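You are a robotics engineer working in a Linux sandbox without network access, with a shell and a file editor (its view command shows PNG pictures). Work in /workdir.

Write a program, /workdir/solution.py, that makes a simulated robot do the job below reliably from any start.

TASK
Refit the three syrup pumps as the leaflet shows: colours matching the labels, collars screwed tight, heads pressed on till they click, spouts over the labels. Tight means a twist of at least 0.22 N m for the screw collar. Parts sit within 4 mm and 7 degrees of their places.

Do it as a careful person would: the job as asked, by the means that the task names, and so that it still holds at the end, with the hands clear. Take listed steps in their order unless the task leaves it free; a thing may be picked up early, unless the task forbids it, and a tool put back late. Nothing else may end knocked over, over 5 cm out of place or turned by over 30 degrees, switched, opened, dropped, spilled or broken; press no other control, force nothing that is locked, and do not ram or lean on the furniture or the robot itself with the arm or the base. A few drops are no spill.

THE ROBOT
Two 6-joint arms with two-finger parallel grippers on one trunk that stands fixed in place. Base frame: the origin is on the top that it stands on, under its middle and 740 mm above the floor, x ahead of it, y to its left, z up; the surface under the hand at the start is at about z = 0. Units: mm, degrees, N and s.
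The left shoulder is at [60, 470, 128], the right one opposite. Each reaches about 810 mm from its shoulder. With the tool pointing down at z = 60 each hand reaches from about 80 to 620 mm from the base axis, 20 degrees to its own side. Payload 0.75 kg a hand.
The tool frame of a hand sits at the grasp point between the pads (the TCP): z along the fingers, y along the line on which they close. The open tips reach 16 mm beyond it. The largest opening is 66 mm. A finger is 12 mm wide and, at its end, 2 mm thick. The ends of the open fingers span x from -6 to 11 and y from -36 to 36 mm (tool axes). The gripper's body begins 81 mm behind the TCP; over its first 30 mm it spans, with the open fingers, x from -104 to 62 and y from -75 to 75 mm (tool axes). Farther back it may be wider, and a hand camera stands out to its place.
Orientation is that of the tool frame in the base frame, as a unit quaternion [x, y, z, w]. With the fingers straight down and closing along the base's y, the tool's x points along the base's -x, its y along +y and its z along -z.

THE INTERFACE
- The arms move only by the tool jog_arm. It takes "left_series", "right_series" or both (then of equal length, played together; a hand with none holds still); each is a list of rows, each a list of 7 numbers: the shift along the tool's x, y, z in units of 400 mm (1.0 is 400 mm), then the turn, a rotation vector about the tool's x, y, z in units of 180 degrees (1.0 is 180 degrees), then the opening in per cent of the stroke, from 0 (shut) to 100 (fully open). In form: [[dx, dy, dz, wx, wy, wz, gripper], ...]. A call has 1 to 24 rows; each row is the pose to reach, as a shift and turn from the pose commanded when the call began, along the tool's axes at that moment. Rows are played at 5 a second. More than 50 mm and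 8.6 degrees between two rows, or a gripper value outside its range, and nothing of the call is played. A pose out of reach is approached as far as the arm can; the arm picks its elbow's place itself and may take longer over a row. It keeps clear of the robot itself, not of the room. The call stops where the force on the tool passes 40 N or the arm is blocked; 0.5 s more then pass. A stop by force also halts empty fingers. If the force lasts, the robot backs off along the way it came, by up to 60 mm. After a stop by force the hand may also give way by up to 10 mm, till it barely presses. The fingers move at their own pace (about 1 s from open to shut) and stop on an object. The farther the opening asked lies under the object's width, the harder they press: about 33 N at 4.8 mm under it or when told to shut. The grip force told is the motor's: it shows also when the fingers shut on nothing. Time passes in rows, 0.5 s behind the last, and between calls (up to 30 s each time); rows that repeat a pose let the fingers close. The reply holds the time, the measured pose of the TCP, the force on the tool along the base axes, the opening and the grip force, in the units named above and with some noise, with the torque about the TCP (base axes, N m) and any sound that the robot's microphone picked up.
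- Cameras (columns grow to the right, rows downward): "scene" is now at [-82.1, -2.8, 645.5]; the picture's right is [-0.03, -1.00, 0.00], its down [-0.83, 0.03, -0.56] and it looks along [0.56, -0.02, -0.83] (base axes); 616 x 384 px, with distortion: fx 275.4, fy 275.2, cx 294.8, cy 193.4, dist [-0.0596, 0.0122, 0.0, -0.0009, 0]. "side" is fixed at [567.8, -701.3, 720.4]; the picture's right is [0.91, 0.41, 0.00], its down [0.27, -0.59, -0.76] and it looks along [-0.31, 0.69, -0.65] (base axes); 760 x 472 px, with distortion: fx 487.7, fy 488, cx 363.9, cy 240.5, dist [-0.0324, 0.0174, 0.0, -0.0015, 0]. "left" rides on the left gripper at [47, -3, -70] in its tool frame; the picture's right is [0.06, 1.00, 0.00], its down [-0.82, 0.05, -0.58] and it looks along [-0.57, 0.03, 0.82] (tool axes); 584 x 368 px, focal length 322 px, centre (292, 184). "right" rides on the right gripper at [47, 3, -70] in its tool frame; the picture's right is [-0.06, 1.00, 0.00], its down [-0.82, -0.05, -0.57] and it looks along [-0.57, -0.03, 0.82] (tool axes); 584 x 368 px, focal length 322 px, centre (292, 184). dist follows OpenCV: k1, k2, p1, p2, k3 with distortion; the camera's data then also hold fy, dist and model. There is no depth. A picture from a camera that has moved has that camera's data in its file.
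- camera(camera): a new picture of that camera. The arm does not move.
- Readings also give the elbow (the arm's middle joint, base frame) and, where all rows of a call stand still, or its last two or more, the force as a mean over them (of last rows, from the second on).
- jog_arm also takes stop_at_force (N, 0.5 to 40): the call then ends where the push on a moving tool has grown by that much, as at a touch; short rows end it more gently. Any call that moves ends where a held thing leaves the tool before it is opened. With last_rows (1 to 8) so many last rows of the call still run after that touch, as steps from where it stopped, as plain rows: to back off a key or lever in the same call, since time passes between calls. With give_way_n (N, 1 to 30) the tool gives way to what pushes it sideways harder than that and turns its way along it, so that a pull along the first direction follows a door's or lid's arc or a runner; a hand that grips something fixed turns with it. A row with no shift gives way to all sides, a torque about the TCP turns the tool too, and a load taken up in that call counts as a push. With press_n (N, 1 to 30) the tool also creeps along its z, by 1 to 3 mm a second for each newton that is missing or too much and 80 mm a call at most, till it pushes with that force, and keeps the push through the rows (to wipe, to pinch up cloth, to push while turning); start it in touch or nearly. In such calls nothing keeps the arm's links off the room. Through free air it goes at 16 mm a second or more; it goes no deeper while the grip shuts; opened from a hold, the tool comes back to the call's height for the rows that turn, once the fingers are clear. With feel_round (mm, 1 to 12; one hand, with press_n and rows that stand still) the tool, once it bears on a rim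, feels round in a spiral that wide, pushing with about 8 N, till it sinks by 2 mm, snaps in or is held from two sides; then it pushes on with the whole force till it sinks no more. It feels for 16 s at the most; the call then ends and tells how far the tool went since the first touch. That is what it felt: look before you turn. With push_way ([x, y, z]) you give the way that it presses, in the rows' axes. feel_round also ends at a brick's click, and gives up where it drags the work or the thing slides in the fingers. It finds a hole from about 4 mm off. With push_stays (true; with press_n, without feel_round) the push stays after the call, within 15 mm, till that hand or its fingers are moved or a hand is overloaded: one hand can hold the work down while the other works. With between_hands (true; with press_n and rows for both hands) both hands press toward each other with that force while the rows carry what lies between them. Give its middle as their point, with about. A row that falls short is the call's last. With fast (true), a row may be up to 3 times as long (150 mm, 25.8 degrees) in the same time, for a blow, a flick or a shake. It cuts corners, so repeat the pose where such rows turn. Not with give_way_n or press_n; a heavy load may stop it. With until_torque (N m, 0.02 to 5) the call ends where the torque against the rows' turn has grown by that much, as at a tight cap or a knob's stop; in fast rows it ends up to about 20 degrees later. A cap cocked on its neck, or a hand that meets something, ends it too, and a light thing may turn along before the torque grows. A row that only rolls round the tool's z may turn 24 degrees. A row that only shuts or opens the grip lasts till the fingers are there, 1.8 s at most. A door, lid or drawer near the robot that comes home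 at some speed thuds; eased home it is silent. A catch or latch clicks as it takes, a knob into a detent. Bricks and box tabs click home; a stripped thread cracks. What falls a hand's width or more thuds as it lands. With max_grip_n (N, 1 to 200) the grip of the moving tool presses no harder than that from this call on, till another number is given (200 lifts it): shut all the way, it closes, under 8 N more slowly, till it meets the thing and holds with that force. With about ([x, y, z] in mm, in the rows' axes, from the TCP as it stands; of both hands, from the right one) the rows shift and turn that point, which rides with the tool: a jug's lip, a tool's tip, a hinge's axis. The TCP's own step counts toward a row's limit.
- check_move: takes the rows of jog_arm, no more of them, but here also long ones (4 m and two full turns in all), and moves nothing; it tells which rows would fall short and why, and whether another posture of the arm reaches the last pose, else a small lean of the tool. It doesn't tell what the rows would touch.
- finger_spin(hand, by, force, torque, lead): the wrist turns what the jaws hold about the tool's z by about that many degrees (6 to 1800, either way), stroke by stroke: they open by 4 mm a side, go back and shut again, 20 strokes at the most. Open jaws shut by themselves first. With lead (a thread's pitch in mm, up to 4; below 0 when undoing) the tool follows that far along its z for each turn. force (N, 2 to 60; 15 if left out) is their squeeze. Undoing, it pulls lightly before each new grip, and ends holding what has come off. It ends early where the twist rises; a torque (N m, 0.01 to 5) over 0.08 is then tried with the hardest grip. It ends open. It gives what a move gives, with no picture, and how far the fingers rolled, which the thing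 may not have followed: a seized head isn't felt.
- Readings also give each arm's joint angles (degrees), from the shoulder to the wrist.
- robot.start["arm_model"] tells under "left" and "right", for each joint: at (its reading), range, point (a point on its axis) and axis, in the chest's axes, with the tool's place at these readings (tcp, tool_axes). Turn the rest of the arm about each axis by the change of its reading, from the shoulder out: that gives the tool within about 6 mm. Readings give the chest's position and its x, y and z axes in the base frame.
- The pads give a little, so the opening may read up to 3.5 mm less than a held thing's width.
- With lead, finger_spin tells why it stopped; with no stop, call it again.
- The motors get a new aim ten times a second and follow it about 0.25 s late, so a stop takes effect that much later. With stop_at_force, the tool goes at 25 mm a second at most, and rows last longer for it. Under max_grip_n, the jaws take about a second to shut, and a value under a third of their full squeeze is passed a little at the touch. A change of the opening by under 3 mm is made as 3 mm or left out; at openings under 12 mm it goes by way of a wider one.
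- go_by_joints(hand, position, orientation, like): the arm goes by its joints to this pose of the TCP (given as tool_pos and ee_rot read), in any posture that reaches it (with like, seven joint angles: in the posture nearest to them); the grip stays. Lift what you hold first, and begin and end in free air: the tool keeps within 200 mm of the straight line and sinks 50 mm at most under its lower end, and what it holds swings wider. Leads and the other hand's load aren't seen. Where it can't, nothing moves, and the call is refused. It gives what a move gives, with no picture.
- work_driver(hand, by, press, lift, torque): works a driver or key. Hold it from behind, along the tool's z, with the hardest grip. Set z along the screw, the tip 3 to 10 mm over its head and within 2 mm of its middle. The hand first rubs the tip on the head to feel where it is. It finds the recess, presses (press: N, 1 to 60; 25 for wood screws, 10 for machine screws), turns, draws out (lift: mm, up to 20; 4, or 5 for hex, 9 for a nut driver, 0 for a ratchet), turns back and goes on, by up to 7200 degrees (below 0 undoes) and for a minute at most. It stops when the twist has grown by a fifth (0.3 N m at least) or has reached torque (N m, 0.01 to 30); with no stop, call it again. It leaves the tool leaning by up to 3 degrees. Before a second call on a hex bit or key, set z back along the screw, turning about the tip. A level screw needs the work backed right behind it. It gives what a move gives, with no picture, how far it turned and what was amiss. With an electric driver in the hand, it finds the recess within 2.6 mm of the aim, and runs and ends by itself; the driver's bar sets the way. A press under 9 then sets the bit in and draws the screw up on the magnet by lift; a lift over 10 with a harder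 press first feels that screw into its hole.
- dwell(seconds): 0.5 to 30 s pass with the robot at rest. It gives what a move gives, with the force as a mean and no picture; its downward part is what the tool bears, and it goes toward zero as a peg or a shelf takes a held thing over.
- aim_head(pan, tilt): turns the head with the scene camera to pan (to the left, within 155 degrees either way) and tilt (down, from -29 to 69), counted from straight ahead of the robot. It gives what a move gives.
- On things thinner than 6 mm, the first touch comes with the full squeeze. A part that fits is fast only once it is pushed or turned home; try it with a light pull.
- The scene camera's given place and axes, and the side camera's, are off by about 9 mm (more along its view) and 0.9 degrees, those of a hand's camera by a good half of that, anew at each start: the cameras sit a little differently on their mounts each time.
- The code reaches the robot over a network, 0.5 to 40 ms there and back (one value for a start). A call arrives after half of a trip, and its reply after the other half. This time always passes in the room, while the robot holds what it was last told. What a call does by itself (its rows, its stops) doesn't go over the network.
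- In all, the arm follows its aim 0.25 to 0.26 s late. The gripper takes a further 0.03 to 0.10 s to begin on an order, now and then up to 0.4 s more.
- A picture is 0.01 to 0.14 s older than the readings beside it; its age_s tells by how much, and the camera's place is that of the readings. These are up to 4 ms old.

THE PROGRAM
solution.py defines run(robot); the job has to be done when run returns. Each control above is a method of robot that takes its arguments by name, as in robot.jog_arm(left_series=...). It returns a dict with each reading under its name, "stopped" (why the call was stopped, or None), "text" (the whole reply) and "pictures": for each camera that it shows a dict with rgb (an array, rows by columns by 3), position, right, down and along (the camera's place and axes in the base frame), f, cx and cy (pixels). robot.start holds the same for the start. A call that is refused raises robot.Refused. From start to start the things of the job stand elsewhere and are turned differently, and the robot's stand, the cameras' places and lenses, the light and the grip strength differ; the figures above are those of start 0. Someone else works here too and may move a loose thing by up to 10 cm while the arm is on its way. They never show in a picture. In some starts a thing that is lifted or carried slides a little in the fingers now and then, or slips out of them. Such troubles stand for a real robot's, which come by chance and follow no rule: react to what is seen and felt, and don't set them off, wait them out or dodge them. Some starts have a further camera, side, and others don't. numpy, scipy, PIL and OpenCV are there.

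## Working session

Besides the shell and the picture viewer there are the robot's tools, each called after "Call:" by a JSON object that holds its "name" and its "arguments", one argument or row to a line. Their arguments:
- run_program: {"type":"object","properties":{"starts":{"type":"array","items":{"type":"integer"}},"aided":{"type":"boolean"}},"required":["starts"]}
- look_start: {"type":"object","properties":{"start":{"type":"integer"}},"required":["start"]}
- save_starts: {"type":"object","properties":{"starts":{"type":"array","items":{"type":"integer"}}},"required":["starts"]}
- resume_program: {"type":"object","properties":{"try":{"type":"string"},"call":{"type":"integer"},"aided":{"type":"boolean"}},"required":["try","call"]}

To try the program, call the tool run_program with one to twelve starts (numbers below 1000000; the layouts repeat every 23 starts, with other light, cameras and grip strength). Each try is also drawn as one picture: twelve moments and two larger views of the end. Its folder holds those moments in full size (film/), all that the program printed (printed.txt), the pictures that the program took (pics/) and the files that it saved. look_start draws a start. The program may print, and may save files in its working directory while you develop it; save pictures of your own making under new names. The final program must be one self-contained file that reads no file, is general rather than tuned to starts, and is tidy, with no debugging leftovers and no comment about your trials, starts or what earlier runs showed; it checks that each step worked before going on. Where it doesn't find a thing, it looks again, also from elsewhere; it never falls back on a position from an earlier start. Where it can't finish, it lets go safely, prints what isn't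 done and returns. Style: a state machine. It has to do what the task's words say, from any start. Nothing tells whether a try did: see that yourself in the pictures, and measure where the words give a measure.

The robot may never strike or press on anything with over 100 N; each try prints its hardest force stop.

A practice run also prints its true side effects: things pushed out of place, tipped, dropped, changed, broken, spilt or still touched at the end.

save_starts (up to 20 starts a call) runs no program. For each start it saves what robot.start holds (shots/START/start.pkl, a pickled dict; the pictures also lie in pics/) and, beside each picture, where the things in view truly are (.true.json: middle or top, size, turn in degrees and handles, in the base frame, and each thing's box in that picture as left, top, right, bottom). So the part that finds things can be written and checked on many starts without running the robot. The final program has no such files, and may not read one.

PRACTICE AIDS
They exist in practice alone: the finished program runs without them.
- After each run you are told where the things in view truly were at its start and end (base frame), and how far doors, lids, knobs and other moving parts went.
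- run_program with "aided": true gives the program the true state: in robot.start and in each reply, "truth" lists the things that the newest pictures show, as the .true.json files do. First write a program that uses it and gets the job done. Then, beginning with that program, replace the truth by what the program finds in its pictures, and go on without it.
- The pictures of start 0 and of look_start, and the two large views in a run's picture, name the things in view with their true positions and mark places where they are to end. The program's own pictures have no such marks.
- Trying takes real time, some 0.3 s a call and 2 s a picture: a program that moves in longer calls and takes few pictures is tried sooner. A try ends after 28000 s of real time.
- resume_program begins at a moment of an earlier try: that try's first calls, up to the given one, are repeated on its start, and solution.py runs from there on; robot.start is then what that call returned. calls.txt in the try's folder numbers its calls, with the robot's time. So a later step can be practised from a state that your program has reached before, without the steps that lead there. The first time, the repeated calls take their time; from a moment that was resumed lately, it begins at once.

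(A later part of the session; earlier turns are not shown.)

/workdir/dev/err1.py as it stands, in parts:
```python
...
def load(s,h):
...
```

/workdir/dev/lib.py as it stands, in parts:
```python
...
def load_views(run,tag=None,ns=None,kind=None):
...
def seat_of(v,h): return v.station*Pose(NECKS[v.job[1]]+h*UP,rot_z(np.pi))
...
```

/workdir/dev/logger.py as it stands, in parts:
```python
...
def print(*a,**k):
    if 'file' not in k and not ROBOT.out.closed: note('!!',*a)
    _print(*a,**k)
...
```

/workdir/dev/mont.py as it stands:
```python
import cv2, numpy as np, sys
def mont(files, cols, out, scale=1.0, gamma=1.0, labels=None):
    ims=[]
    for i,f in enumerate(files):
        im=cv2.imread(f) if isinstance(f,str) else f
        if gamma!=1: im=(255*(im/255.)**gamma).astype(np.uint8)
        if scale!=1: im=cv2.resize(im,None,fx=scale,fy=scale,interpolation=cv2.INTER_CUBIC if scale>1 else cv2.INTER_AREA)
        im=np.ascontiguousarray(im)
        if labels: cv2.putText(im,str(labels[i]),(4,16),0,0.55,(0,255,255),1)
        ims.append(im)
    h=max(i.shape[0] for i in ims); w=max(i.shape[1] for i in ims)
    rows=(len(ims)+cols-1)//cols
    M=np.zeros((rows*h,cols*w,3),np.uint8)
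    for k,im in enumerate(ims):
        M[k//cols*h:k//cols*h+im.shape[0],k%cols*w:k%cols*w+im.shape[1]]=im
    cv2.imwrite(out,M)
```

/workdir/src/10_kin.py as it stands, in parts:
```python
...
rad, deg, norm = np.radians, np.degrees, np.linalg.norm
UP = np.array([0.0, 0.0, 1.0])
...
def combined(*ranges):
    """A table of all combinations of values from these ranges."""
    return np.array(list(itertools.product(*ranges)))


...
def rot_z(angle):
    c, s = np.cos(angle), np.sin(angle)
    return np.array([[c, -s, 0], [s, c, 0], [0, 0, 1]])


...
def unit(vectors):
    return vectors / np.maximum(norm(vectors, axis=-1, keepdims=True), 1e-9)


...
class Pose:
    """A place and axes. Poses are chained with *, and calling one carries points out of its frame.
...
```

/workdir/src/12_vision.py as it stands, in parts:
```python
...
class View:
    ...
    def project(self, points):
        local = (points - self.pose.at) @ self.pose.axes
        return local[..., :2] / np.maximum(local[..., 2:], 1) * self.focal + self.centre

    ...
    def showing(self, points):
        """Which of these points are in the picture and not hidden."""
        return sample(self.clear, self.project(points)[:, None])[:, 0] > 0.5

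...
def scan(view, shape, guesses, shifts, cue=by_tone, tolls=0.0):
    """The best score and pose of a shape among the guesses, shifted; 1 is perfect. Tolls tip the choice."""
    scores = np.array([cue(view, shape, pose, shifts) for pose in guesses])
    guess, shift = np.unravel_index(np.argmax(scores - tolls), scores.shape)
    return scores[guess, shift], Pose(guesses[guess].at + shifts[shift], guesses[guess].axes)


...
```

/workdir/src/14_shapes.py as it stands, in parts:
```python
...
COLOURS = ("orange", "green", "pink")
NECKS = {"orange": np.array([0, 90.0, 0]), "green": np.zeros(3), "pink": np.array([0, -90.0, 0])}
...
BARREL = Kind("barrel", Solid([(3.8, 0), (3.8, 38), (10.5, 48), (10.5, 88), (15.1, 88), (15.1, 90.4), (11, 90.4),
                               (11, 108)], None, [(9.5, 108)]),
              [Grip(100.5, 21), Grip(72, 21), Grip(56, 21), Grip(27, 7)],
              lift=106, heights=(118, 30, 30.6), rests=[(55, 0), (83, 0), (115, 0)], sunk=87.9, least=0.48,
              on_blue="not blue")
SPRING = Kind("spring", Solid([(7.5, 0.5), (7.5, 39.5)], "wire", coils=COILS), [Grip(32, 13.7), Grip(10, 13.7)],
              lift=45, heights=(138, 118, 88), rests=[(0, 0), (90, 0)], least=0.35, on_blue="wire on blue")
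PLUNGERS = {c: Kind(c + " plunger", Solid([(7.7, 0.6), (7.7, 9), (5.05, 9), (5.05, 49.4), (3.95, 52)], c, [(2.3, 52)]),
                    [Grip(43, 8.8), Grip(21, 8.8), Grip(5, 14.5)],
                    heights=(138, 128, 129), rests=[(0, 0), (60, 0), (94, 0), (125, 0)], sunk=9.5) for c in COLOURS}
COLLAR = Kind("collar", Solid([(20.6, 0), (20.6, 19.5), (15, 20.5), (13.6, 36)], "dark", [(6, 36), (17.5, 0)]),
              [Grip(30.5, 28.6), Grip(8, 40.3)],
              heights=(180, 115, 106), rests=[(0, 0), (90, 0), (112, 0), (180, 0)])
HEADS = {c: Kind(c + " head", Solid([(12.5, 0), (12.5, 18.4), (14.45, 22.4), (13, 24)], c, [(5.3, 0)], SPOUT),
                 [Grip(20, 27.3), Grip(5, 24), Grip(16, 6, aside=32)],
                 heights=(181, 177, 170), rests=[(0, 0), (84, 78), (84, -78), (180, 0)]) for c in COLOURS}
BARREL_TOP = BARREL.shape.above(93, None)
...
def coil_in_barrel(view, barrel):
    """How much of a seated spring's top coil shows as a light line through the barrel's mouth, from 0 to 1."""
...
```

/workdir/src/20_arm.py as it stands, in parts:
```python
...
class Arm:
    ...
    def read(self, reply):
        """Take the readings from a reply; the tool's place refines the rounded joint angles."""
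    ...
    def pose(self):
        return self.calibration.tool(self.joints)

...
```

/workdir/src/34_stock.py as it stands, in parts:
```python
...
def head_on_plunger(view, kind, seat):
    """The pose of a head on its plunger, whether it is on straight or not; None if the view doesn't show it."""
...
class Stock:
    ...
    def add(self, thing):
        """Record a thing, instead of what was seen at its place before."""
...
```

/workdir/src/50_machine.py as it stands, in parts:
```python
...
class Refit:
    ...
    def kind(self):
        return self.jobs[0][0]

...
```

```bash
cd /workdir/dev && cat > w6.py <<'E'
from lib import *
import lib
lib.note=lambda *a:None
R={}
shifts = combined((-1, 0, 1), (-1, 0, 1), np.arange(-3, 20, 0.7))
def mouth_of(v,c): return scan(v, BARREL_TOP, [v.station*Pose(NECKS[c]+BARREL.seat*UP,rot_z(np.pi))], shifts[shifts[:,2]<6], by_grain)
for F in sorted(glob.glob('/workdir/runs/02[89]_*')):
    run=os.path.basename(F)
    for v in load_views(run,tag='check'):
        c=v.job[1]; add=lambda k,x:R.setdefault(k,[]).append((round(float(x),2),run[4:],v.n))
        if v.kind is BARREL and c!='pink':
            c2=COLOURS[COLOURS.index(c)+1]; s,b=mouth_of(v,c2)
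            slant = deg(np.arccos(unit(v.pose.at - b(108*UP))[2]))
            if v.showing(b(108*UP)[None])[0] and slant>15: add('barrel neg',s)
        if v.kind is SPRING:
            k=PLUNGERS[c]; add('plunger neg',scan(v,k.seated,[seat_of(v,k.seat)],shifts,by_grain)[0])
        if 'plunger' in v.kind.name:
            k=COLLAR; s=scan(v,k.seated,[seat_of(v,k.seat)],shifts,by_grain)[0]; add('collar neg',s); add('collar neg - mouth',s-mouth_of(v,c)[0])
        if v.kind is COLLAR:
            k=HEADS[c]; add('head neg',head_on_plunger(v,k,seat_of(v,k.seat)) is not None)
for k,v in R.items(): print(k,len(v),np.quantile([x[0] for x in v],[.5,.9,.97]),sorted(v)[-4:])
E
python3 w6.py
```

```text
barrel neg 40 [0.15 0.22 0.24] [(0.23, 'start87', 89), (0.23, 'start87', 109), (0.24, 'start78', 108), (0.27, 'start64', 88)]
plunger neg 101 [0.03 0.17 0.19] [(0.19, 'start88', 154), (0.23, 'start85', 153), (0.25, 'start80', 150), (0.26, 'start64', 149)]
collar neg 74 [0.24 0.35 0.38] [(0.37, 'start65', 214), (0.38, 'start64', 220), (0.39, 'start81', 219), (0.4, 'start88', 209)]
collar neg - mouth 74 [-0.3  -0.23 -0.21] [(-0.22, 'start89', 233), (-0.21, 'start74', 232), (-0.2, 'start60', 238), (-0.18, 'start60', 213)]
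head neg 149 [0. 0. 0.] [(0.0, 'start89', 327), (0.0, 'start89', 380), (0.0, 'start89', 397), (0.0, 'start89', 434)]
```

```bash
cd /workdir/dev && cat > w7.py <<'E'
from lib import *
import lib
lib.note=lambda *a:None
out=[]
shifts = combined((-1, 0, 1), (-1, 0, 1), np.arange(-3, 6, 0.7))
for F in sorted(glob.glob('/workdir/runs/02[45789]_*')):
    run=os.path.basename(F)
    if 'isn\'t on the' in open(F+'/notes.txt').read(): continue
    try: vs=load_views(run,tag='check',kind='barrel')+load_views(run,tag='check',kind='spring')
    except Exception as e: print(run,e); continue
    for v in vs:
        mouth, barrel = scan(v, BARREL_TOP, [seat_of(v,BARREL.seat)], shifts, by_grain)
        slant = deg(np.arccos(unit(v.pose.at - barrel(BARREL.shape.height * UP))[2]))
        if slant>42: continue
        u=v.project(barrel(108*UP)).astype(int); x0,y0=max(u[0]-50,0),max(u[1]-50,0)
        out.append(dict(pos=v.kind is SPRING,slant=slant,barrel=(barrel.at,barrel.axes),cam=(v.pose.at,v.pose.axes),focal=v.focal,centre=v.centre-[x0,y0],light=v.light[y0:y0+100,x0:x0+100].copy(),rgb=v.rgb[y0:y0+100,x0:x0+100].copy(),run=run,n=v.n))
pickle.dump(out,open('coil3.pkl','wb')); print(len(out))
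E
python3 w7.py; cat > w8.py <<'E'
from lib import *
D=pickle.load(open('coil3.pkl','rb'))
class Vw(View):
    def __init__(s,d): s.pose=Pose(*d['cam']); s.focal=d['focal']; s.centre=d['centre']; s.light=d['light']
ims=[]
sel=[d for d in D if 15<d['slant']<27]
for p in (0,1):
    S=sorted([(coil_in_barrel(Vw(d),Pose(*d['barrel'])),i) for i,d in enumerate(sel) if d['pos']==p],reverse=not p)[:16]
    for s,i in S:
        d=sel[i]; im=d['rgb'][15:85,15:85,::-1].astype(float); im=(255*np.clip(im/np.quantile(im[20:50,20:50],.9),0,1)**.7).astype('u1'); im=cv2.resize(im,(190,190),interpolation=cv2.INTER_CUBIC)
        cv2.putText(im,'%d %.2f %d'%(p,s,d['slant']),(3,14),0,.5,(0,0,255)); ims.append(im)
mont(ims,8,'m1.png')
E
python3 w8.py
```

```text
365
```

View /workdir/dev/m1.png

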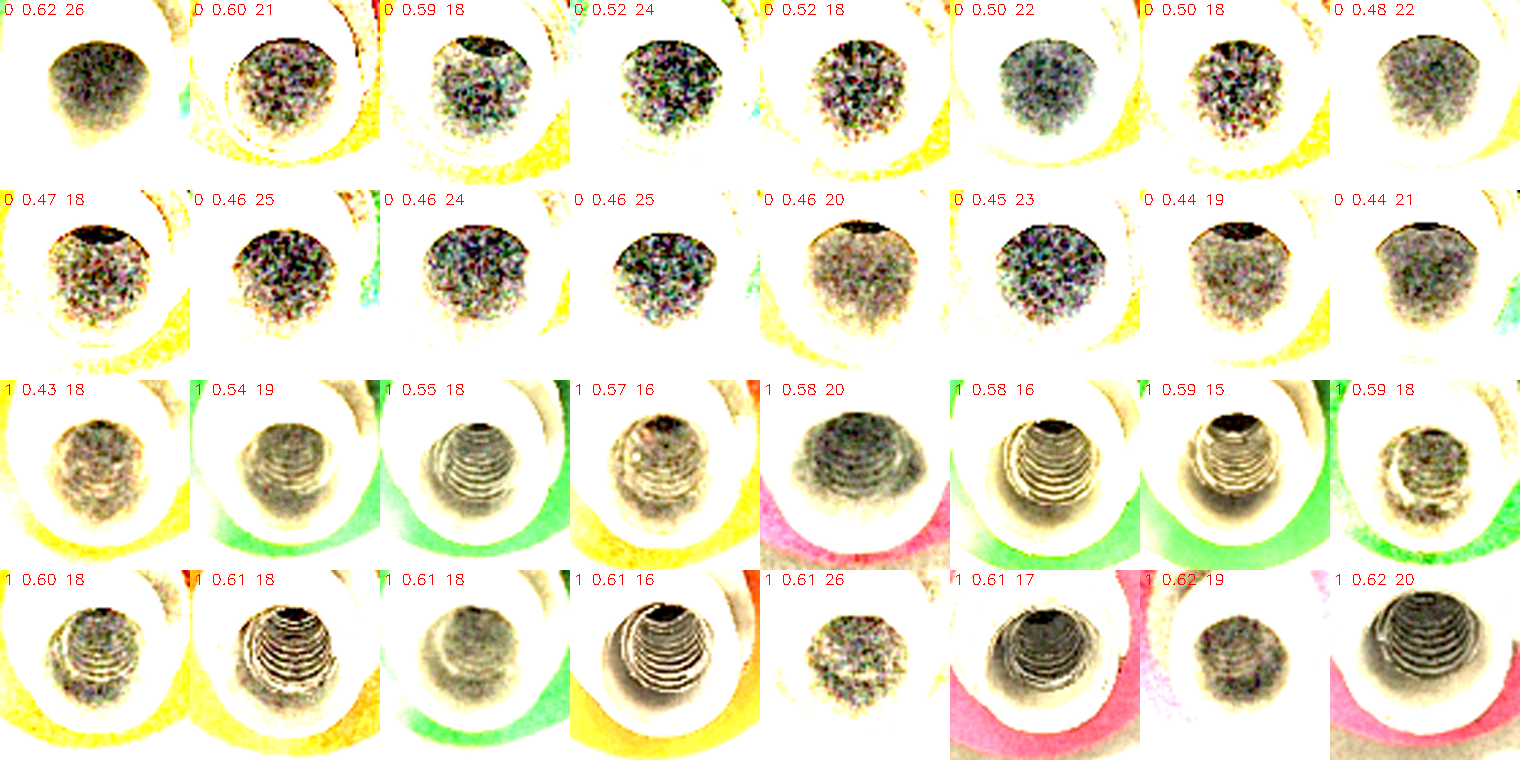

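```bash
cd /workdir; ls; ls src dev; cat build.sh; wc -l src/* solution.py
```

```text
build.sh
dev
old
pics
runs
shots
solution.py
src
start0
dev:
R.pkl
a1.py
a10.py
a11.py
a2.py
a3.py
a4.py
a5.py
a6.py
a7.py
a8.py
a9.py
b1.py
base0.py
c1.py
c2.py
c3.py
c4.py
cal0left.pkl
cal0right.pkl
cal1left.pkl
cal1right.pkl
cal3left.pkl
cal3right.pkl
coil.pkl
coil2.pkl
coil3.pkl
col1.py
col2.py
d1.py
dd.py
e.py
e1.py
e2.py
e3.py
e30.py
e31.py
e32.py
e33.py
e34.py
e35.py
e36.py
e37.py
e4.py
e5.py
e6.py
ed.py
err1.py
err2.py
f1.py
f2.py
f3.py
f4.py
fake.py
fing.py
fing2.py
fing3.py
fit1.py
fric.py
g1.py
g2.py
g3.py
g4.py
g5.py
g6.py
h1.py
k1.py
k2.pkl
k2.py
kin.py
l.png
lay.pkl
lay.py
lib.py
logger.py
m1.png
m2.png
m3.png
mont.py
nt
o1.py
o1.txt
o2.txt
p1.py
pf.py
plot.py
poses0.pkl
poses1.pkl
poses3.pkl
q1.py
q2.py
s1.pkl
s1.py
s10.py
s10b.py
s11.py
s2.pkl
s2.py
s3.py
s4.py
s5.py
s6.py
s7.py
s8.py
s9.py
sab.py
sag.py
sagD.pkl
spout.pkl
springmaps.pkl
springs.pkl
t1.py
t10.py
t11.py
t12.py
t13.py
t14.py
t15.py
t2.py
t3.py
t4.py
t5.py
t6.py
t7.py
t8.py
t9.py
u1.py
u2.py
u3.pkl
u3.py
u4.py
u5.py
u6.py
u7.py
u8.py
u9.py
undef.py
unused.py
v1.py
v10.py
v11.py
v2.py
v3.py
v4.py
v5.py
v6.py
v7.py
v8.py
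v9.py
vis0.py
w1.py
w2.py
w3.py
w4.py
w5.py
w6.py
w7.py
w8.py
x.py

src:
10_kin.py
12_vision.py
14_shapes.py
16_calib.py
18_room.py
20_arm.py
30_cell.py
34_stock.py
40_plan.py
50_machine.py
#!/bin/bash
# ./build.sh dev/logger.py -> dev build;  ./build.sh -> final build without the dev hooks
cd /workdir
if [ $# = 0 ]; then cat src/*.py | grep -vE '^ *(note|enter)\(.*\)$' > solution.py; else cat src/*.py "$@" > solution.py; fi
python3 -m py_compile solution.py && rm -rf __pycache__
   192 src/10_kin.py
   284 src/12_vision.py
   239 src/14_shapes.py
    79 src/16_calib.py
    78 src/18_room.py
   210 src/20_arm.py
   269 src/30_cell.py
   332 src/34_stock.py
   180 src/40_plan.py
   603 src/50_machine.py
  2542 solution.py
  5008 total
```

```bash
cd /workdir; cat src/50_machine.py
```

```text
# ---------------------------------------------------------------- the job

JOBS = [(kind[colour] if isinstance(kind, dict) else kind, colour)
        for kind in (BARREL, SPRING, PLUNGERS, COLLAR, HEADS) for colour in COLOURS]
SETBACKS = 10           # as many are put up with for one part
NUDGES = 1.6 * np.array([(0, 0), (0, 0), (-1, 0), (1, 0), (0, 1), (0, -1), (-2, 0), (2, 0)])
TIGHT = 0.36            # N m as read: the twist that is asked for, the wrist's friction, and a margin
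THREAD_PITCH = 3.0
WRIST_RANGE = 163.0     # degrees either way, for a stroke on a collar
MOST_SCREWING = 2600.0  # degrees, after which a collar that still turns is looked at again


class Refit:
    """The state machine. Each state does and checks one thing, and returns the next state."""

    def __init__(self, robot):
        self.troubles = (Setback, robot.Refused, ValueError, cv2.error)
        self.cell = Cell(robot)
        self.stock = Stock(self.cell)
        self.jobs = list(JOBS)
        self.ready = False              # whether the arms are calibrated
        self.arm = self.cell.arms[0]    # the one at work
        self.thing = None               # the part that is to be picked up
        self.grasp = None               # how it is held, or will be
        self.taking = None              # the grasp in which the other hand takes it over
        self.spot = None                # where it is set down on its way
        self.spin = None                # how far it is spun in its berth
        self.seen = None                # its pose on the pump
        self.begin_job()

    def begin_job(self):
        self.setbacks = 0
        self.refusals = 0               # signs that the grasp doesn't suit; at two, the part is set down
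        self.misses = 0                 # times that the part hasn't gone in
        self.spout_turns = 0
        self.aside = np.zeros(3)        # how far what the part goes into stands off the pump's axis
        self.on_pump = False            # whether the part has been let go there
        self.fast = False               # whether it has been screwed tight, or has clicked
        self.stock.mirages = []
        for arm in self.cell.arms:
            arm.shunned = []

    def run(self, state):
        while state:
            try:
                enter(self, state)
                state = state()
            except self.troubles as setback:
                print(f"{state.__name__}: {setback}")
                self.setbacks += 1
                state = self.recover if self.setbacks < SETBACKS else self.give_up

    @property
    def kind(self):
        return self.jobs[0][0]

    @property
    def colour(self):
        return self.jobs[0][1]

    @property
    def guide(self):
        """What the job's part goes into or onto."""
        return {BARREL: NECK, HEADS[self.colour]: PLUNGERS[self.colour]}.get(self.kind, BARREL)

    def seat(self, height):
        return self.cell.seat(self.colour, height)

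    def berth(self):
        kind = self.kind
        return Berth(Pose(self.aside) * self.seat(kind.release), kind.entry - kind.release, (self.colour,))

    # The states

    def prepare(self):
        """Find the station, and calibrate both arms on it."""
        self.cell.find_station()
        for arm in self.cell.arms:
            self.arm = arm
            self.cell.calibrate(arm)
        self.cell.anchor()
        self.ready = True
        return self.choose

    def choose(self):
        """Pick a part and a grasp for the next job."""
        if not self.jobs:
            return self.finish
        if not self.stock.of(self.kind):
            return self.search
        cost, self.grasp, self.spot, self.thing = plan(self.cell, self.stock.next_of(self.kind), self.berth())
        if cost == np.inf:
            self.stock.drop(self.thing)
            raise Setback(f"no grasp for the {self.kind.name}")
        self.arm = self.grasp.arm
        note("plan", self.kind.name, self.colour, self.thing.pose.at, cost, self.arm.side, self.grasp.grip.frame.at, self.grasp.tool.axes[:, 2], self.spot and self.spot.pose.at)
        return self.approach

    def search(self):
        """Look until a part of the job's kind is found, whether it stands or has fallen."""
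        stock, kind = self.stock, self.kind
        around = stock.fallen.get(kind, self.thing.pose.at if self.thing else self.cell.station.at)
        for view in stock.views(kind, around):
            stock.take_in(view)
            if stock.of(kind) or view.arm and any(stock.inspect(kind, place) for place in stock.hints(view, kind)[:2]):
                return self.choose
        self.setbacks += SETBACKS // 2
        raise Setback(f"no {kind.name} is to be seen")

    def approach(self):
        """Go near the part, see where exactly it is, and bring the open fingers round it."""
        arm, thing, stock = self.arm, self.thing, self.stock
        arm.opening = self.grasp.opening
        self.cell.go(arm, backed(thing.pose * self.grasp.tool, APPROACH))
        view = arm.look()
        if thing.holder and stock.track_holder(view, thing.holder) < 0.25:
            stock.empty(thing.holder)
            raise Setback(f"the {thing.holder.name} isn't where it was")
        pose = thing.sighted(view)
        if not pose:
            stock.drop(thing)
            stock.mirages.append(thing.middle())
            raise Setback(f"the {self.kind.name} isn't where it was")
        turn, thing.pose = norm(thing.pose.twist_to(pose)[3:]), pose
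        stock.add(thing)
        if turn > rad(25) or pick_cost(self.cell, self.grasp, thing) == np.inf:
            raise Setback(f"the {self.kind.name} needs another grasp")
        self.close_in(self.grasp, thing, view)
        return self.pick

    def pick(self):
        """Grip the part and lift it clear."""
        arm, thing = self.arm, self.thing
        self.stock.drop(thing)
        self.take_hold(self.grasp, thing)
        tool = self.ease_out() if thing.holder is STAND and self.setbacks < 4 else arm.pose()
        arm.glide(raised(tool, thing.lift), 8)
        self.need_hold()
        return self.onward()

    def present(self):
        """Hold the part out to the other hand."""
        arm = self.arm
        _, self.taking, pose = easiest_meeting(self.cell, self.grasp, placings(self.cell, self.kind, self.berth()))
        if not pose:
            self.refusals += 2
            raise Setback(f"the {self.kind.name} can't be handed over in this grasp")
        note("meeting", pose.at, self.taking.tool.axes[:, 2], hands_gap(self.grasp, self.taking))
        self.cell.go(arm, pose * self.grasp.tool)
        self.need_hold()
        self.see_held(arm.look())
        if hands_gap(self.grasp, self.taking) < 1:
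            raise Setback(f"the {self.kind.name} has slid in the fingers")
        return self.take_over

    def take_over(self):
        """Grip the part with the other hand, and let go with the first."""
        giver, taker = self.arm, self.taking.arm
        thing = Thing(self.kind, giver.pose() * giver.held, astray=True)
        taker.opening = self.taking.opening
        self.cell.go(taker, backed(thing.pose * self.taking.tool, APPROACH), alone=False)
        view = self.look(taker)
        thing.pose = thing.sighted(view, view.pose.axes.T[:2]) or thing.pose
        try:
            self.close_in(self.taking, thing, view)
            self.take_hold(self.taking, thing)
            self.arm, self.grasp = taker, self.taking
        finally:
            self.cell.other(self.arm).leave(6)
        return self.carry

    def set_down(self):
        """Put the part down on the table, to be picked up afresh."""
        arm, spot = self.arm, self.spot
        pose = spun(spot.pose, self.easiest_spin(spot))
        self.cell.go(arm, raised(pose * self.grasp.tool, 35))
        self.need_hold()
        self.see_held(arm.look())
        arm.land(raised(pose * self.grasp.tool, 25))
        arm.probe(raised(pose * self.grasp.tool, -2), 10)
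        arm.leave()
        if spot.astray:
            self.stock.fallen[self.kind] = pose.at
            self.stock.inspect(self.kind, pose(self.kind.shape.middle) * [1, 1, 0])
        else:
            self.stock.add(Thing(self.kind, pose))
        return self.choose

    def carry(self):
        """Bring the part beside its pump, and see from there how it is held and how the station stands."""
        arm = self.arm
        self.spin = self.easiest_spin(self.berth())
        self.cell.go(arm, self.lookout())
        self.need_hold()
        view = arm.look()
        if not self.see_held(view) and self.misses:
            self.refusals += 2
            raise Setback(f"the {self.kind.name} doesn't show as it should in the fingers")
        self.need_station(view)
        self.see_guide(view)
        return self.insert

    def insert(self):
        """Lower the part into its berth; where it catches, lift it, to look again and try a little aside."""
        arm, lead_in, tool = self.arm, self.berth().lead_in, self.letting_go()
        tool.at += unit(tool.axes[:, :2].T * [1, 1, 0]).T @ NUDGES[self.misses % len(NUDGES)]
        self.cell.go(arm, raised(tool, lead_in + HOVER))
        arm.land(raised(tool, lead_in + HOVER / 2), arm.held.at)
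        self.need_hold()
        note("mouth", (arm.pose() * arm.held).at - self.berth().pose.at - lead_in * UP, self.aside)
        home = self.press_on(tool) if self.kind.shape.spout else self.lower(tool, lead_in)
        if home:
            return self.release
        self.misses += 1
        arm.glide(raised(tool, lead_in + HOVER), 6)
        if self.misses % len(NUDGES):
            return self.carry
        self.refusals += 1
        raise Setback(f"the {self.kind.name} doesn't go in")

    def release(self):
        """Let go of the part on its pump, and back away."""
        self.on_pump = True
        self.arm.leave()
        return self.check

    def check(self):
        """Look at the pump: is the part on it, and how does it sit?"""
        kind, self.seen = self.kind, self.find_on_pump()
        seat = self.seat(kind.seat)
        if not self.seen:
            self.stock.fallen.setdefault(kind, seat.at)
            self.on_pump = self.fast = False
            raise Setback(f"the {kind.name} isn't on the {self.colour} pump")
        off = seat.twist_to(self.seen)
        note("sits", off * [1, 1, 1, 57.3, 57.3, 57.3])
        if kind is COLLAR:
            if not self.fast:
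                return self.screw
            if off[2] > 5.5:
                self.fast = False
                raise Setback("the collar is tight, but doesn't seem to be down")
        if kind.shape.spout:
            if not self.fast or norm(off[:3]) > 3.5 or self.seen.axes[2, 2] < np.cos(rad(7)):
                return self.press_top
            if abs(off[5]) > rad(4):
                return self.turn_spout
        self.cell.add_part(kind, self.colour)
        self.jobs.pop(0)
        self.begin_job()
        return self.choose

    def screw(self):
        """Run the collar down, stroke by stroke, and tighten it."""
        cell, opening = self.cell, 58.0
        _, arm = best_of(cell.arms, lambda arm: summed(
            cell.unease(arm, self.on_axis(arm, height, roll), opening, (self.colour,))
            for height in (120, 200) for roll in range(-150, 151, 60)))
        if not arm:
            raise Setback("neither arm stands upright over the collar")
        self.arm, arm.opening = arm, opening
        cell.go(arm, self.on_axis(arm, 200, -WRIST_RANGE))
        self.need_station(arm.look())
        arm.glide(self.on_axis(arm, 124, -WRIST_RANGE))
        turned_by = 0.0
        while turned_by < MOST_SCREWING:
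            arm.land(self.on_axis(arm, 120, -WRIST_RANGE), PAD * UP, 1.2)
            if not arm.close_on(COLLAR.other_grips[0].width):
                raise Setback("the fingers don't hold the collar")
            note("stroke", turned_by, arm.gap, arm.pose()(PAD * UP) - self.seat(0).at, arm.force)
            turned_by += max(self.stroke(), 100)
            if self.fast:
                arm.grip(opening)
                arm.glide(raised(arm.pose(), 80) * Pose([30, 0, 0]))    # the camera then sees it at a slant
                return self.check
            arm.grip(52)
            arm.roll(-WRIST_RANGE - arm.rolled(), step=23)
        raise Setback("the collar doesn't get tight")

    def press_top(self):
        """Press the head on with the shut fingertips."""
        def unease(choice):
            arm, tool = choice
            return summed(self.cell.unease(arm, raised(tool, height), 0, (self.colour,)) for height in (0, APPROACH))

        tip, top = PAD + 5 * UP, self.seen(self.kind.shape.height * UP)
        tools = [Pose(top - tool_down(yaw) @ tip, tool_down(yaw)) for yaw in TURNS]
        _, choice = best_of(itertools.product(self.cell.arms, tools), unease)
        if not choice:
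            raise Setback("neither arm stands upright over the head")
        arm, tool = choice
        self.arm, arm.opening = arm, 0.0
        self.cell.go(arm, raised(tool, 25))
        arm.land(raised(tool, 6), tip)
        arm.probe(raised(tool, -5), 6)
        clicked = any(arm.press(tip, force) for force in (18, 25, 32))
        self.fast |= clicked
        arm.opening = self.kind.grip.width + SPREAD
        arm.glide(raised(tool, 30))
        if not clicked:
            raise Setback("the head doesn't click")
        return self.check

    def turn_spout(self):
        """Grip the head on its pump, and turn its spout toward the label."""
        seat = self.seat(self.kind.seat)
        off = bearing(seat.axes.T @ self.seen.axes[:, 0])
        thing = Thing(self.kind, Pose(self.seen.at, seat.axes @ rot_z(off)))
        berth = Berth(spun(thing.pose, -np.clip(off, -rad(45), rad(45))), 0, (self.colour,))
        _, grasp = easiest_move(self.cell, thing, placings(self.cell, self.kind, berth))
        self.spout_turns += 1
        if not grasp or self.spout_turns > SETBACKS:
            raise Setback("the spout can't be turned over the label")
        self.arm = arm = grasp.arm
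        arm.opening = grasp.opening
        self.cell.go(arm, backed(thing.pose * grasp.tool, APPROACH))
        arm.land(thing.pose * grasp.tool)
        if not arm.close_on(grasp.grip.width):
            raise Setback("the fingers don't hold the head")
        arm.glide(berth.pose * thing.pose.inverse() * arm.pose(), 2)
        arm.leave()
        return self.check

    def recover(self):
        """Get clear, and go on from what is true now."""
        arm = self.arm
        arm.grip(arm.opening)
        if arm.held and arm.holds():
            self.cell.withdraw(arm)
            if self.refusals >= 2:
                self.spot, self.refusals = self.way_out(), 0
            return self.onward()
        if arm.held:
            self.stock.fallen[self.kind] = arm.pose().at
            self.on_pump = norm((arm.pose().at - self.seat(0).at)[:2]) < 60
        arm.let_go()
        self.cell.withdraw(arm)
        if self.on_pump:
            return self.check
        return self.choose if self.ready else self.prepare

    def give_up(self):
        """Set down what is in the hand, and stop."""
        arm = self.arm
        try:
            if arm.held and arm.holds():
                self.cell.withdraw(arm)
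                self.spot = self.way_out()
                self.set_down()
        except self.troubles as setback:
            print(f"give_up: {setback}")
        return self.finish

    def finish(self):
        """Take both hands away, and tell how far the job has got."""
        for arm in (self.arm, self.cell.other(self.arm)):
            try:
                arm.let_go()
                self.cell.withdraw(arm)
                self.cell.park(arm)
            except self.troubles as setback:
                print(f"finish: {setback}")
        if self.jobs:
            print("Not done: " + ", ".join(f"{kind.name} ({colour} pump)" for kind, colour in self.jobs))
        else:
            print("All three pumps are refitted.")
        return None

    # Picking up and holding

    def look(self, arm):
        """A hand's view, past the other hand's fingers."""
        view, other = arm.look(), self.cell.other(arm)
        hide_fingers(view, other.pose(), other.gap)
        return view

    def close_in(self, grasp, thing, view):
        """Look at a part once more from nearer by, and bring the open fingers round it."""
        arm = grasp.arm
        arm.glide(backed(thing.pose * grasp.tool, 15))
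        nearer = self.look(arm)
        fit = thing.fit([nearer], thing.pose)
        note("second", fit.quality, thing.pose.twist_to(fit.pose) * [1, 1, 1, 57.3, 57.3, 57.3])
        if fit.quality < 0.7 * thing.least_fit:
            raise Setback(f"the {self.kind.name} doesn't show from nearer by")
        thing.pose = thing.fit([view, nearer], fit.pose, (3, 2)).pose
        arm.land(backed(thing.pose * grasp.tool, 6 * thing.astray), tolerance=1.6)
        if thing.astray:
            arm.probe(thing.pose * grasp.tool, 8)

    def take_hold(self, grasp, thing):
        """Shut the fingers on a part, which centres it between them."""
        arm = grasp.arm
        if not arm.close_on(grasp.grip.width):
            raise Setback(f"the fingers haven't caught the {self.kind.name}")
        note("gripped", arm.gap, arm.force)
        self.refusals = self.misses = 0
        held = arm.pose().inverse() * thing.pose
        self.hold(grasp, Pose([0, -held(grasp.grip.frame.at)[1], 0]) * held)

    def ease_out(self):
        """Draw a barrel half out of the stand, bearing outward so that it doesn't jam, and see that the stand stays
        down. Returns the tool pose from which it has risen."""
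        arm, gripped = self.arm, self.arm.pose()
        outward = (self.thing.pose.at - self.stock.holders[STAND].at) * [1, 1, 0] / 20
        tool = Pose(outward) * gripped
        for height in (6, 45):
            arm.glide(raised(tool, height), 6)
        view = arm.look()
        view.hide(view.tool(arm.load))
        if self.stock.track_holder(view, STAND, 6) < 0.32:
            arm.probe(gripped, 10)
            arm.let_go()
            self.stock.add(self.thing)
            raise Setback("the stand seems to come up with the barrel")
        return tool

    def hold(self, grasp, pose):
        grasp.arm.hold(self.kind, pose)
        grasp.tool = pose.inverse()

    def need_hold(self):
        if not self.arm.holds():
            raise Setback(f"the {self.kind.name} isn't between the fingers")

    def see_held(self, view):
        """Correct the held part's pose, should it have slid in the fingers, and hide it; tells whether it showed."""
        arm = self.arm
        score, pose = in_hand(view, self.kind, self.grasp.grip, view.tool * arm.held)
        note("held", score, *held_change(view.tool, arm.held, pose))
        if score > 0.3:
            self.hold(self.grasp, view.tool.inverse() * pose)
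        view.hide(view.tool(arm.load))
        return score > 0.3

    def onward(self):
        """The state that goes on with a held part."""
        if self.spot:
            return self.set_down
        return self.carry if self.grasp.grip is self.kind.grip else self.present

    def way_out(self):
        """A spot on which the held part can be set down."""
        _, spot = open_spot(self.cell, self.grasp, Thing(self.kind, self.arm.pose() * self.arm.held, astray=True))
        if not spot:
            raise Setback(f"there is no room to set the {self.kind.name} down")
        return spot

    # Putting in

    def easiest_spin(self, berth):
        """How far to spin the held part in a berth for the arm to reach there most easily."""
        _, spin = best_of([0.0] if self.kind.shape.spout or berth.astray else TURNS, lambda spin: place_cost(
            self.cell, self.grasp, berth, spun(berth.pose, spin) * self.grasp.tool))
        if spin is None:
            self.refusals += 2
            raise Setback(f"the {self.kind.name} can't be brought to its place in this grasp")
        return spin

    def letting_go(self):
        """The tool pose at which the held part is in its berth."""
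        return spun(self.berth().pose, self.spin) * self.grasp.tool

    def lookout(self):
        """A tool pose beside the berth, from which the camera sees the pump's disc and top past the held part."""
        def priced(shift, tilt):
            tool = Pose(hover.at + shift, hover.axes @ rot_y(rad(tilt)))
            hidden = sum(1 - outlook.showing(tool.inverse()(rim)).mean() for rim in rims)
            unease = self.cell.unease(arm, tool, arm.gap, least=12, loaded=True)
            return 10 * hidden + norm(shift) / 50 + tilt / 15 + 0.3 * unease, tool

        arm, outlook, guide = self.arm, self.arm.outlook(), self.guide
        hover = raised(self.letting_go(), self.berth().lead_in + HOVER + 5)
        rims = [self.seat(height)(circle_edge(0 * UP, radius + 4, 24)[:, 0]) for height, radius in (
            (STATION_TOP, DISC_RADIUS), (guide.seat + guide.shape.height, guide.shape.radii[-1]))]
        side = unit(hover.axes[:, 1] * [1, 1, 0])
        shifts = combined(range(-90, 91, 30), (-60, -40, 40, 60), (0, 25, 50)) @ [np.cross(side, UP), side, UP]
        return min([(np.inf, hover)] + [priced(shift, tilt) for shift in shifts for tilt in (0, 15, 30)], key=first)[1]

    def need_station(self, view):
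        if not self.cell.track_station(view):
            self.cell.find_station()
            raise Setback("the station isn't where it was")

    def see_guide(self, view):
        """Find how far aside of its place the guide stands."""
        guide, seat = self.guide, self.seat(self.guide.seat)
        shifts = grid(3, 0.5, square_to(seat(guide.shape.height * UP) - view.pose.at))
        score, pose = scan(view, guide.seated, [seat], shifts, by_grain, 0.015 * norm(shifts, axis=1) ** 2)
        fit = Fit([view], guide.seated, pose, freedom((1, 1, 0.5), 0), (3, 2, 2))
        note("guide", score, fit.count, fit.quality, fit.pose.at - seat.at)
        if score > 0.4 and fit.count > 35:
            self.aside = (fit.pose.at - seat.at) * [1, 1, 0]

    def lower(self, tool, lead_in):
        """Feel the way past the entry, and then on to the berth; tells whether the part got there."""
        arm, snug = self.arm, self.kind is not COLLAR
        stages = [(-2, np.clip(0.6 * lead_in, 8, 16))]      # a height over the berth, and by how much it may be missed
        if snug and lead_in > 10:
            stages.insert(0, (lead_in - 7, 4.2))
        for height, slack in stages:
            arm.probe(raised(tool, height), 10)
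            self.need_hold()
            off = (arm.pose() * arm.held).at - self.berth().pose.at
            note("in", height, off, arm.force, arm.stopped and "STOP")
            if off[2] > height + slack or snug and norm(off[:2]) > 4.5:
                return False
        return True

    def press_on(self, tool):
        """Set the head on its plunger and press, as long as it stays there; tells whether it clicked."""
        arm = self.arm
        arm.probe(raised(tool, -4), 10)
        for force in (15, 20):
            self.need_hold()
            off = (arm.pose() * arm.held).at - (tool * arm.held).at
            note("in", off, arm.force, arm.stopped and "STOP")
            if norm(off[:2]) > 2.7 or off[2] < -12:
                break
            self.fast = arm.press(PAD, force)
            note("pressed", force, self.fast, (arm.pose() * arm.held).at - self.berth().pose.at, arm.gap)
            if self.fast:
                arm.press(PAD, 10)
                break
        return self.fast

    # Checking

    def find_on_pump(self):
        """The pose of the job's part on its pump, as seen from here or from elsewhere; None if it doesn't show."""
        kind, arm, views = self.kind, self.arm, []
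        top = self.seat(kind.seat)(kind.shape.skin[-8:])
        pose = self.on_the_pump(arm.look()) if arm.outlook().showing(arm.pose().inverse()(top)).mean() > 0.7 else None
        for distance in (130, 160, 130):
            if pose:
                break
            view = self.cell.look_at(top, distance, 35, views, (-10, -5) if kind is SPRING else (0, 20))
            if view:
                self.arm, pose = view.arm, self.on_the_pump(view)
                views.append(view)
        return pose

    def on_the_pump(self, view):
        """The pose of the job's part on its pump, or None if this view doesn't show it there."""
        self.cell.track_station(view)
        kind, seat = self.kind, self.seat(self.kind.seat)
        if kind.shape.spout:
            return head_on_plunger(view, kind, seat)
        shifts = combined((-1, 0, 1), (-1, 0, 1), np.arange(-3, 20, 0.7))
        mouth, barrel = scan(view, BARREL_TOP, [self.seat(BARREL.seat)], shifts[shifts[:, 2] < 6], by_grain)
        slant = deg(np.arccos(unit(view.pose.at - barrel(BARREL.shape.height * UP))[2]))
        note("mouth seen", mouth, slant)
        if kind is BARREL:
            return barrel if slant > 15 and mouth > 0.5 else None
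        if kind is SPRING:
            note("coils", coil_in_barrel(view, barrel))
            return seat if slant < 27 and coil_in_barrel(view, barrel) > 0.48 else None
        score, pose = scan(view, kind.seated, [seat], shifts, by_grain)
        note("on pump", score)
        return pose if score > (max(mouth, 0.25) if kind is COLLAR else 0.42) else None

    # Screwing

    def on_axis(self, arm, height, roll):
        """The tool upright on the pump's axis, with its pads at a height and its wrist rolled by some degrees."""
        tool = Pose(self.seat(height + PAD[2]).at, tool_down(0))
        q = arm.kin.inverse(arm.calibration.base.inverse() * tool)
        return tool if q is None else spun(tool, rad(roll) - (q - arm.calibration.offsets)[5] * arm.kin.signs[5])

    def stroke(self):
        """Turn the gripped collar until it is tight or the wrist's range ends; tells by how many degrees."""
        arm = self.arm
        start = arm.rolled()
        while arm.rolled() < WRIST_RANGE - 12 and not self.fast:
            before, by = arm.rolled(), min(WRIST_RANGE - arm.rolled(), 170)
            arm.roll(by, by / 360 * THREAD_PITCH, until_torque=0.12)
            note("turned", arm.rolled(), arm.force, arm.twist, arm.stopped)
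            self.fast = bool(arm.stopped) and self.tighten()
            if arm.rolled() < before + 3:
                break
        return arm.rolled() - start

    def tighten(self):
        """Creep on from a rise of the twist; tells whether it has come to be tight."""
        arm, firm = self.arm, 0
        for step in range(16):
            if arm.rolled() > WRIST_RANGE + 6:
                break
            arm.roll(0.2 if firm else 0.8 if arm.twist > 0.2 else 1.5)
            note("creep", arm.rolled(), arm.twist)
            firm = firm + 1 if arm.twist > TIGHT else 0
            if firm == 2:
                return True
            if step >= 4 and arm.twist < 0.12:
                break
        return False


def run(robot):
    refit = Refit(robot)
    refit.run(refit.prepare)
```

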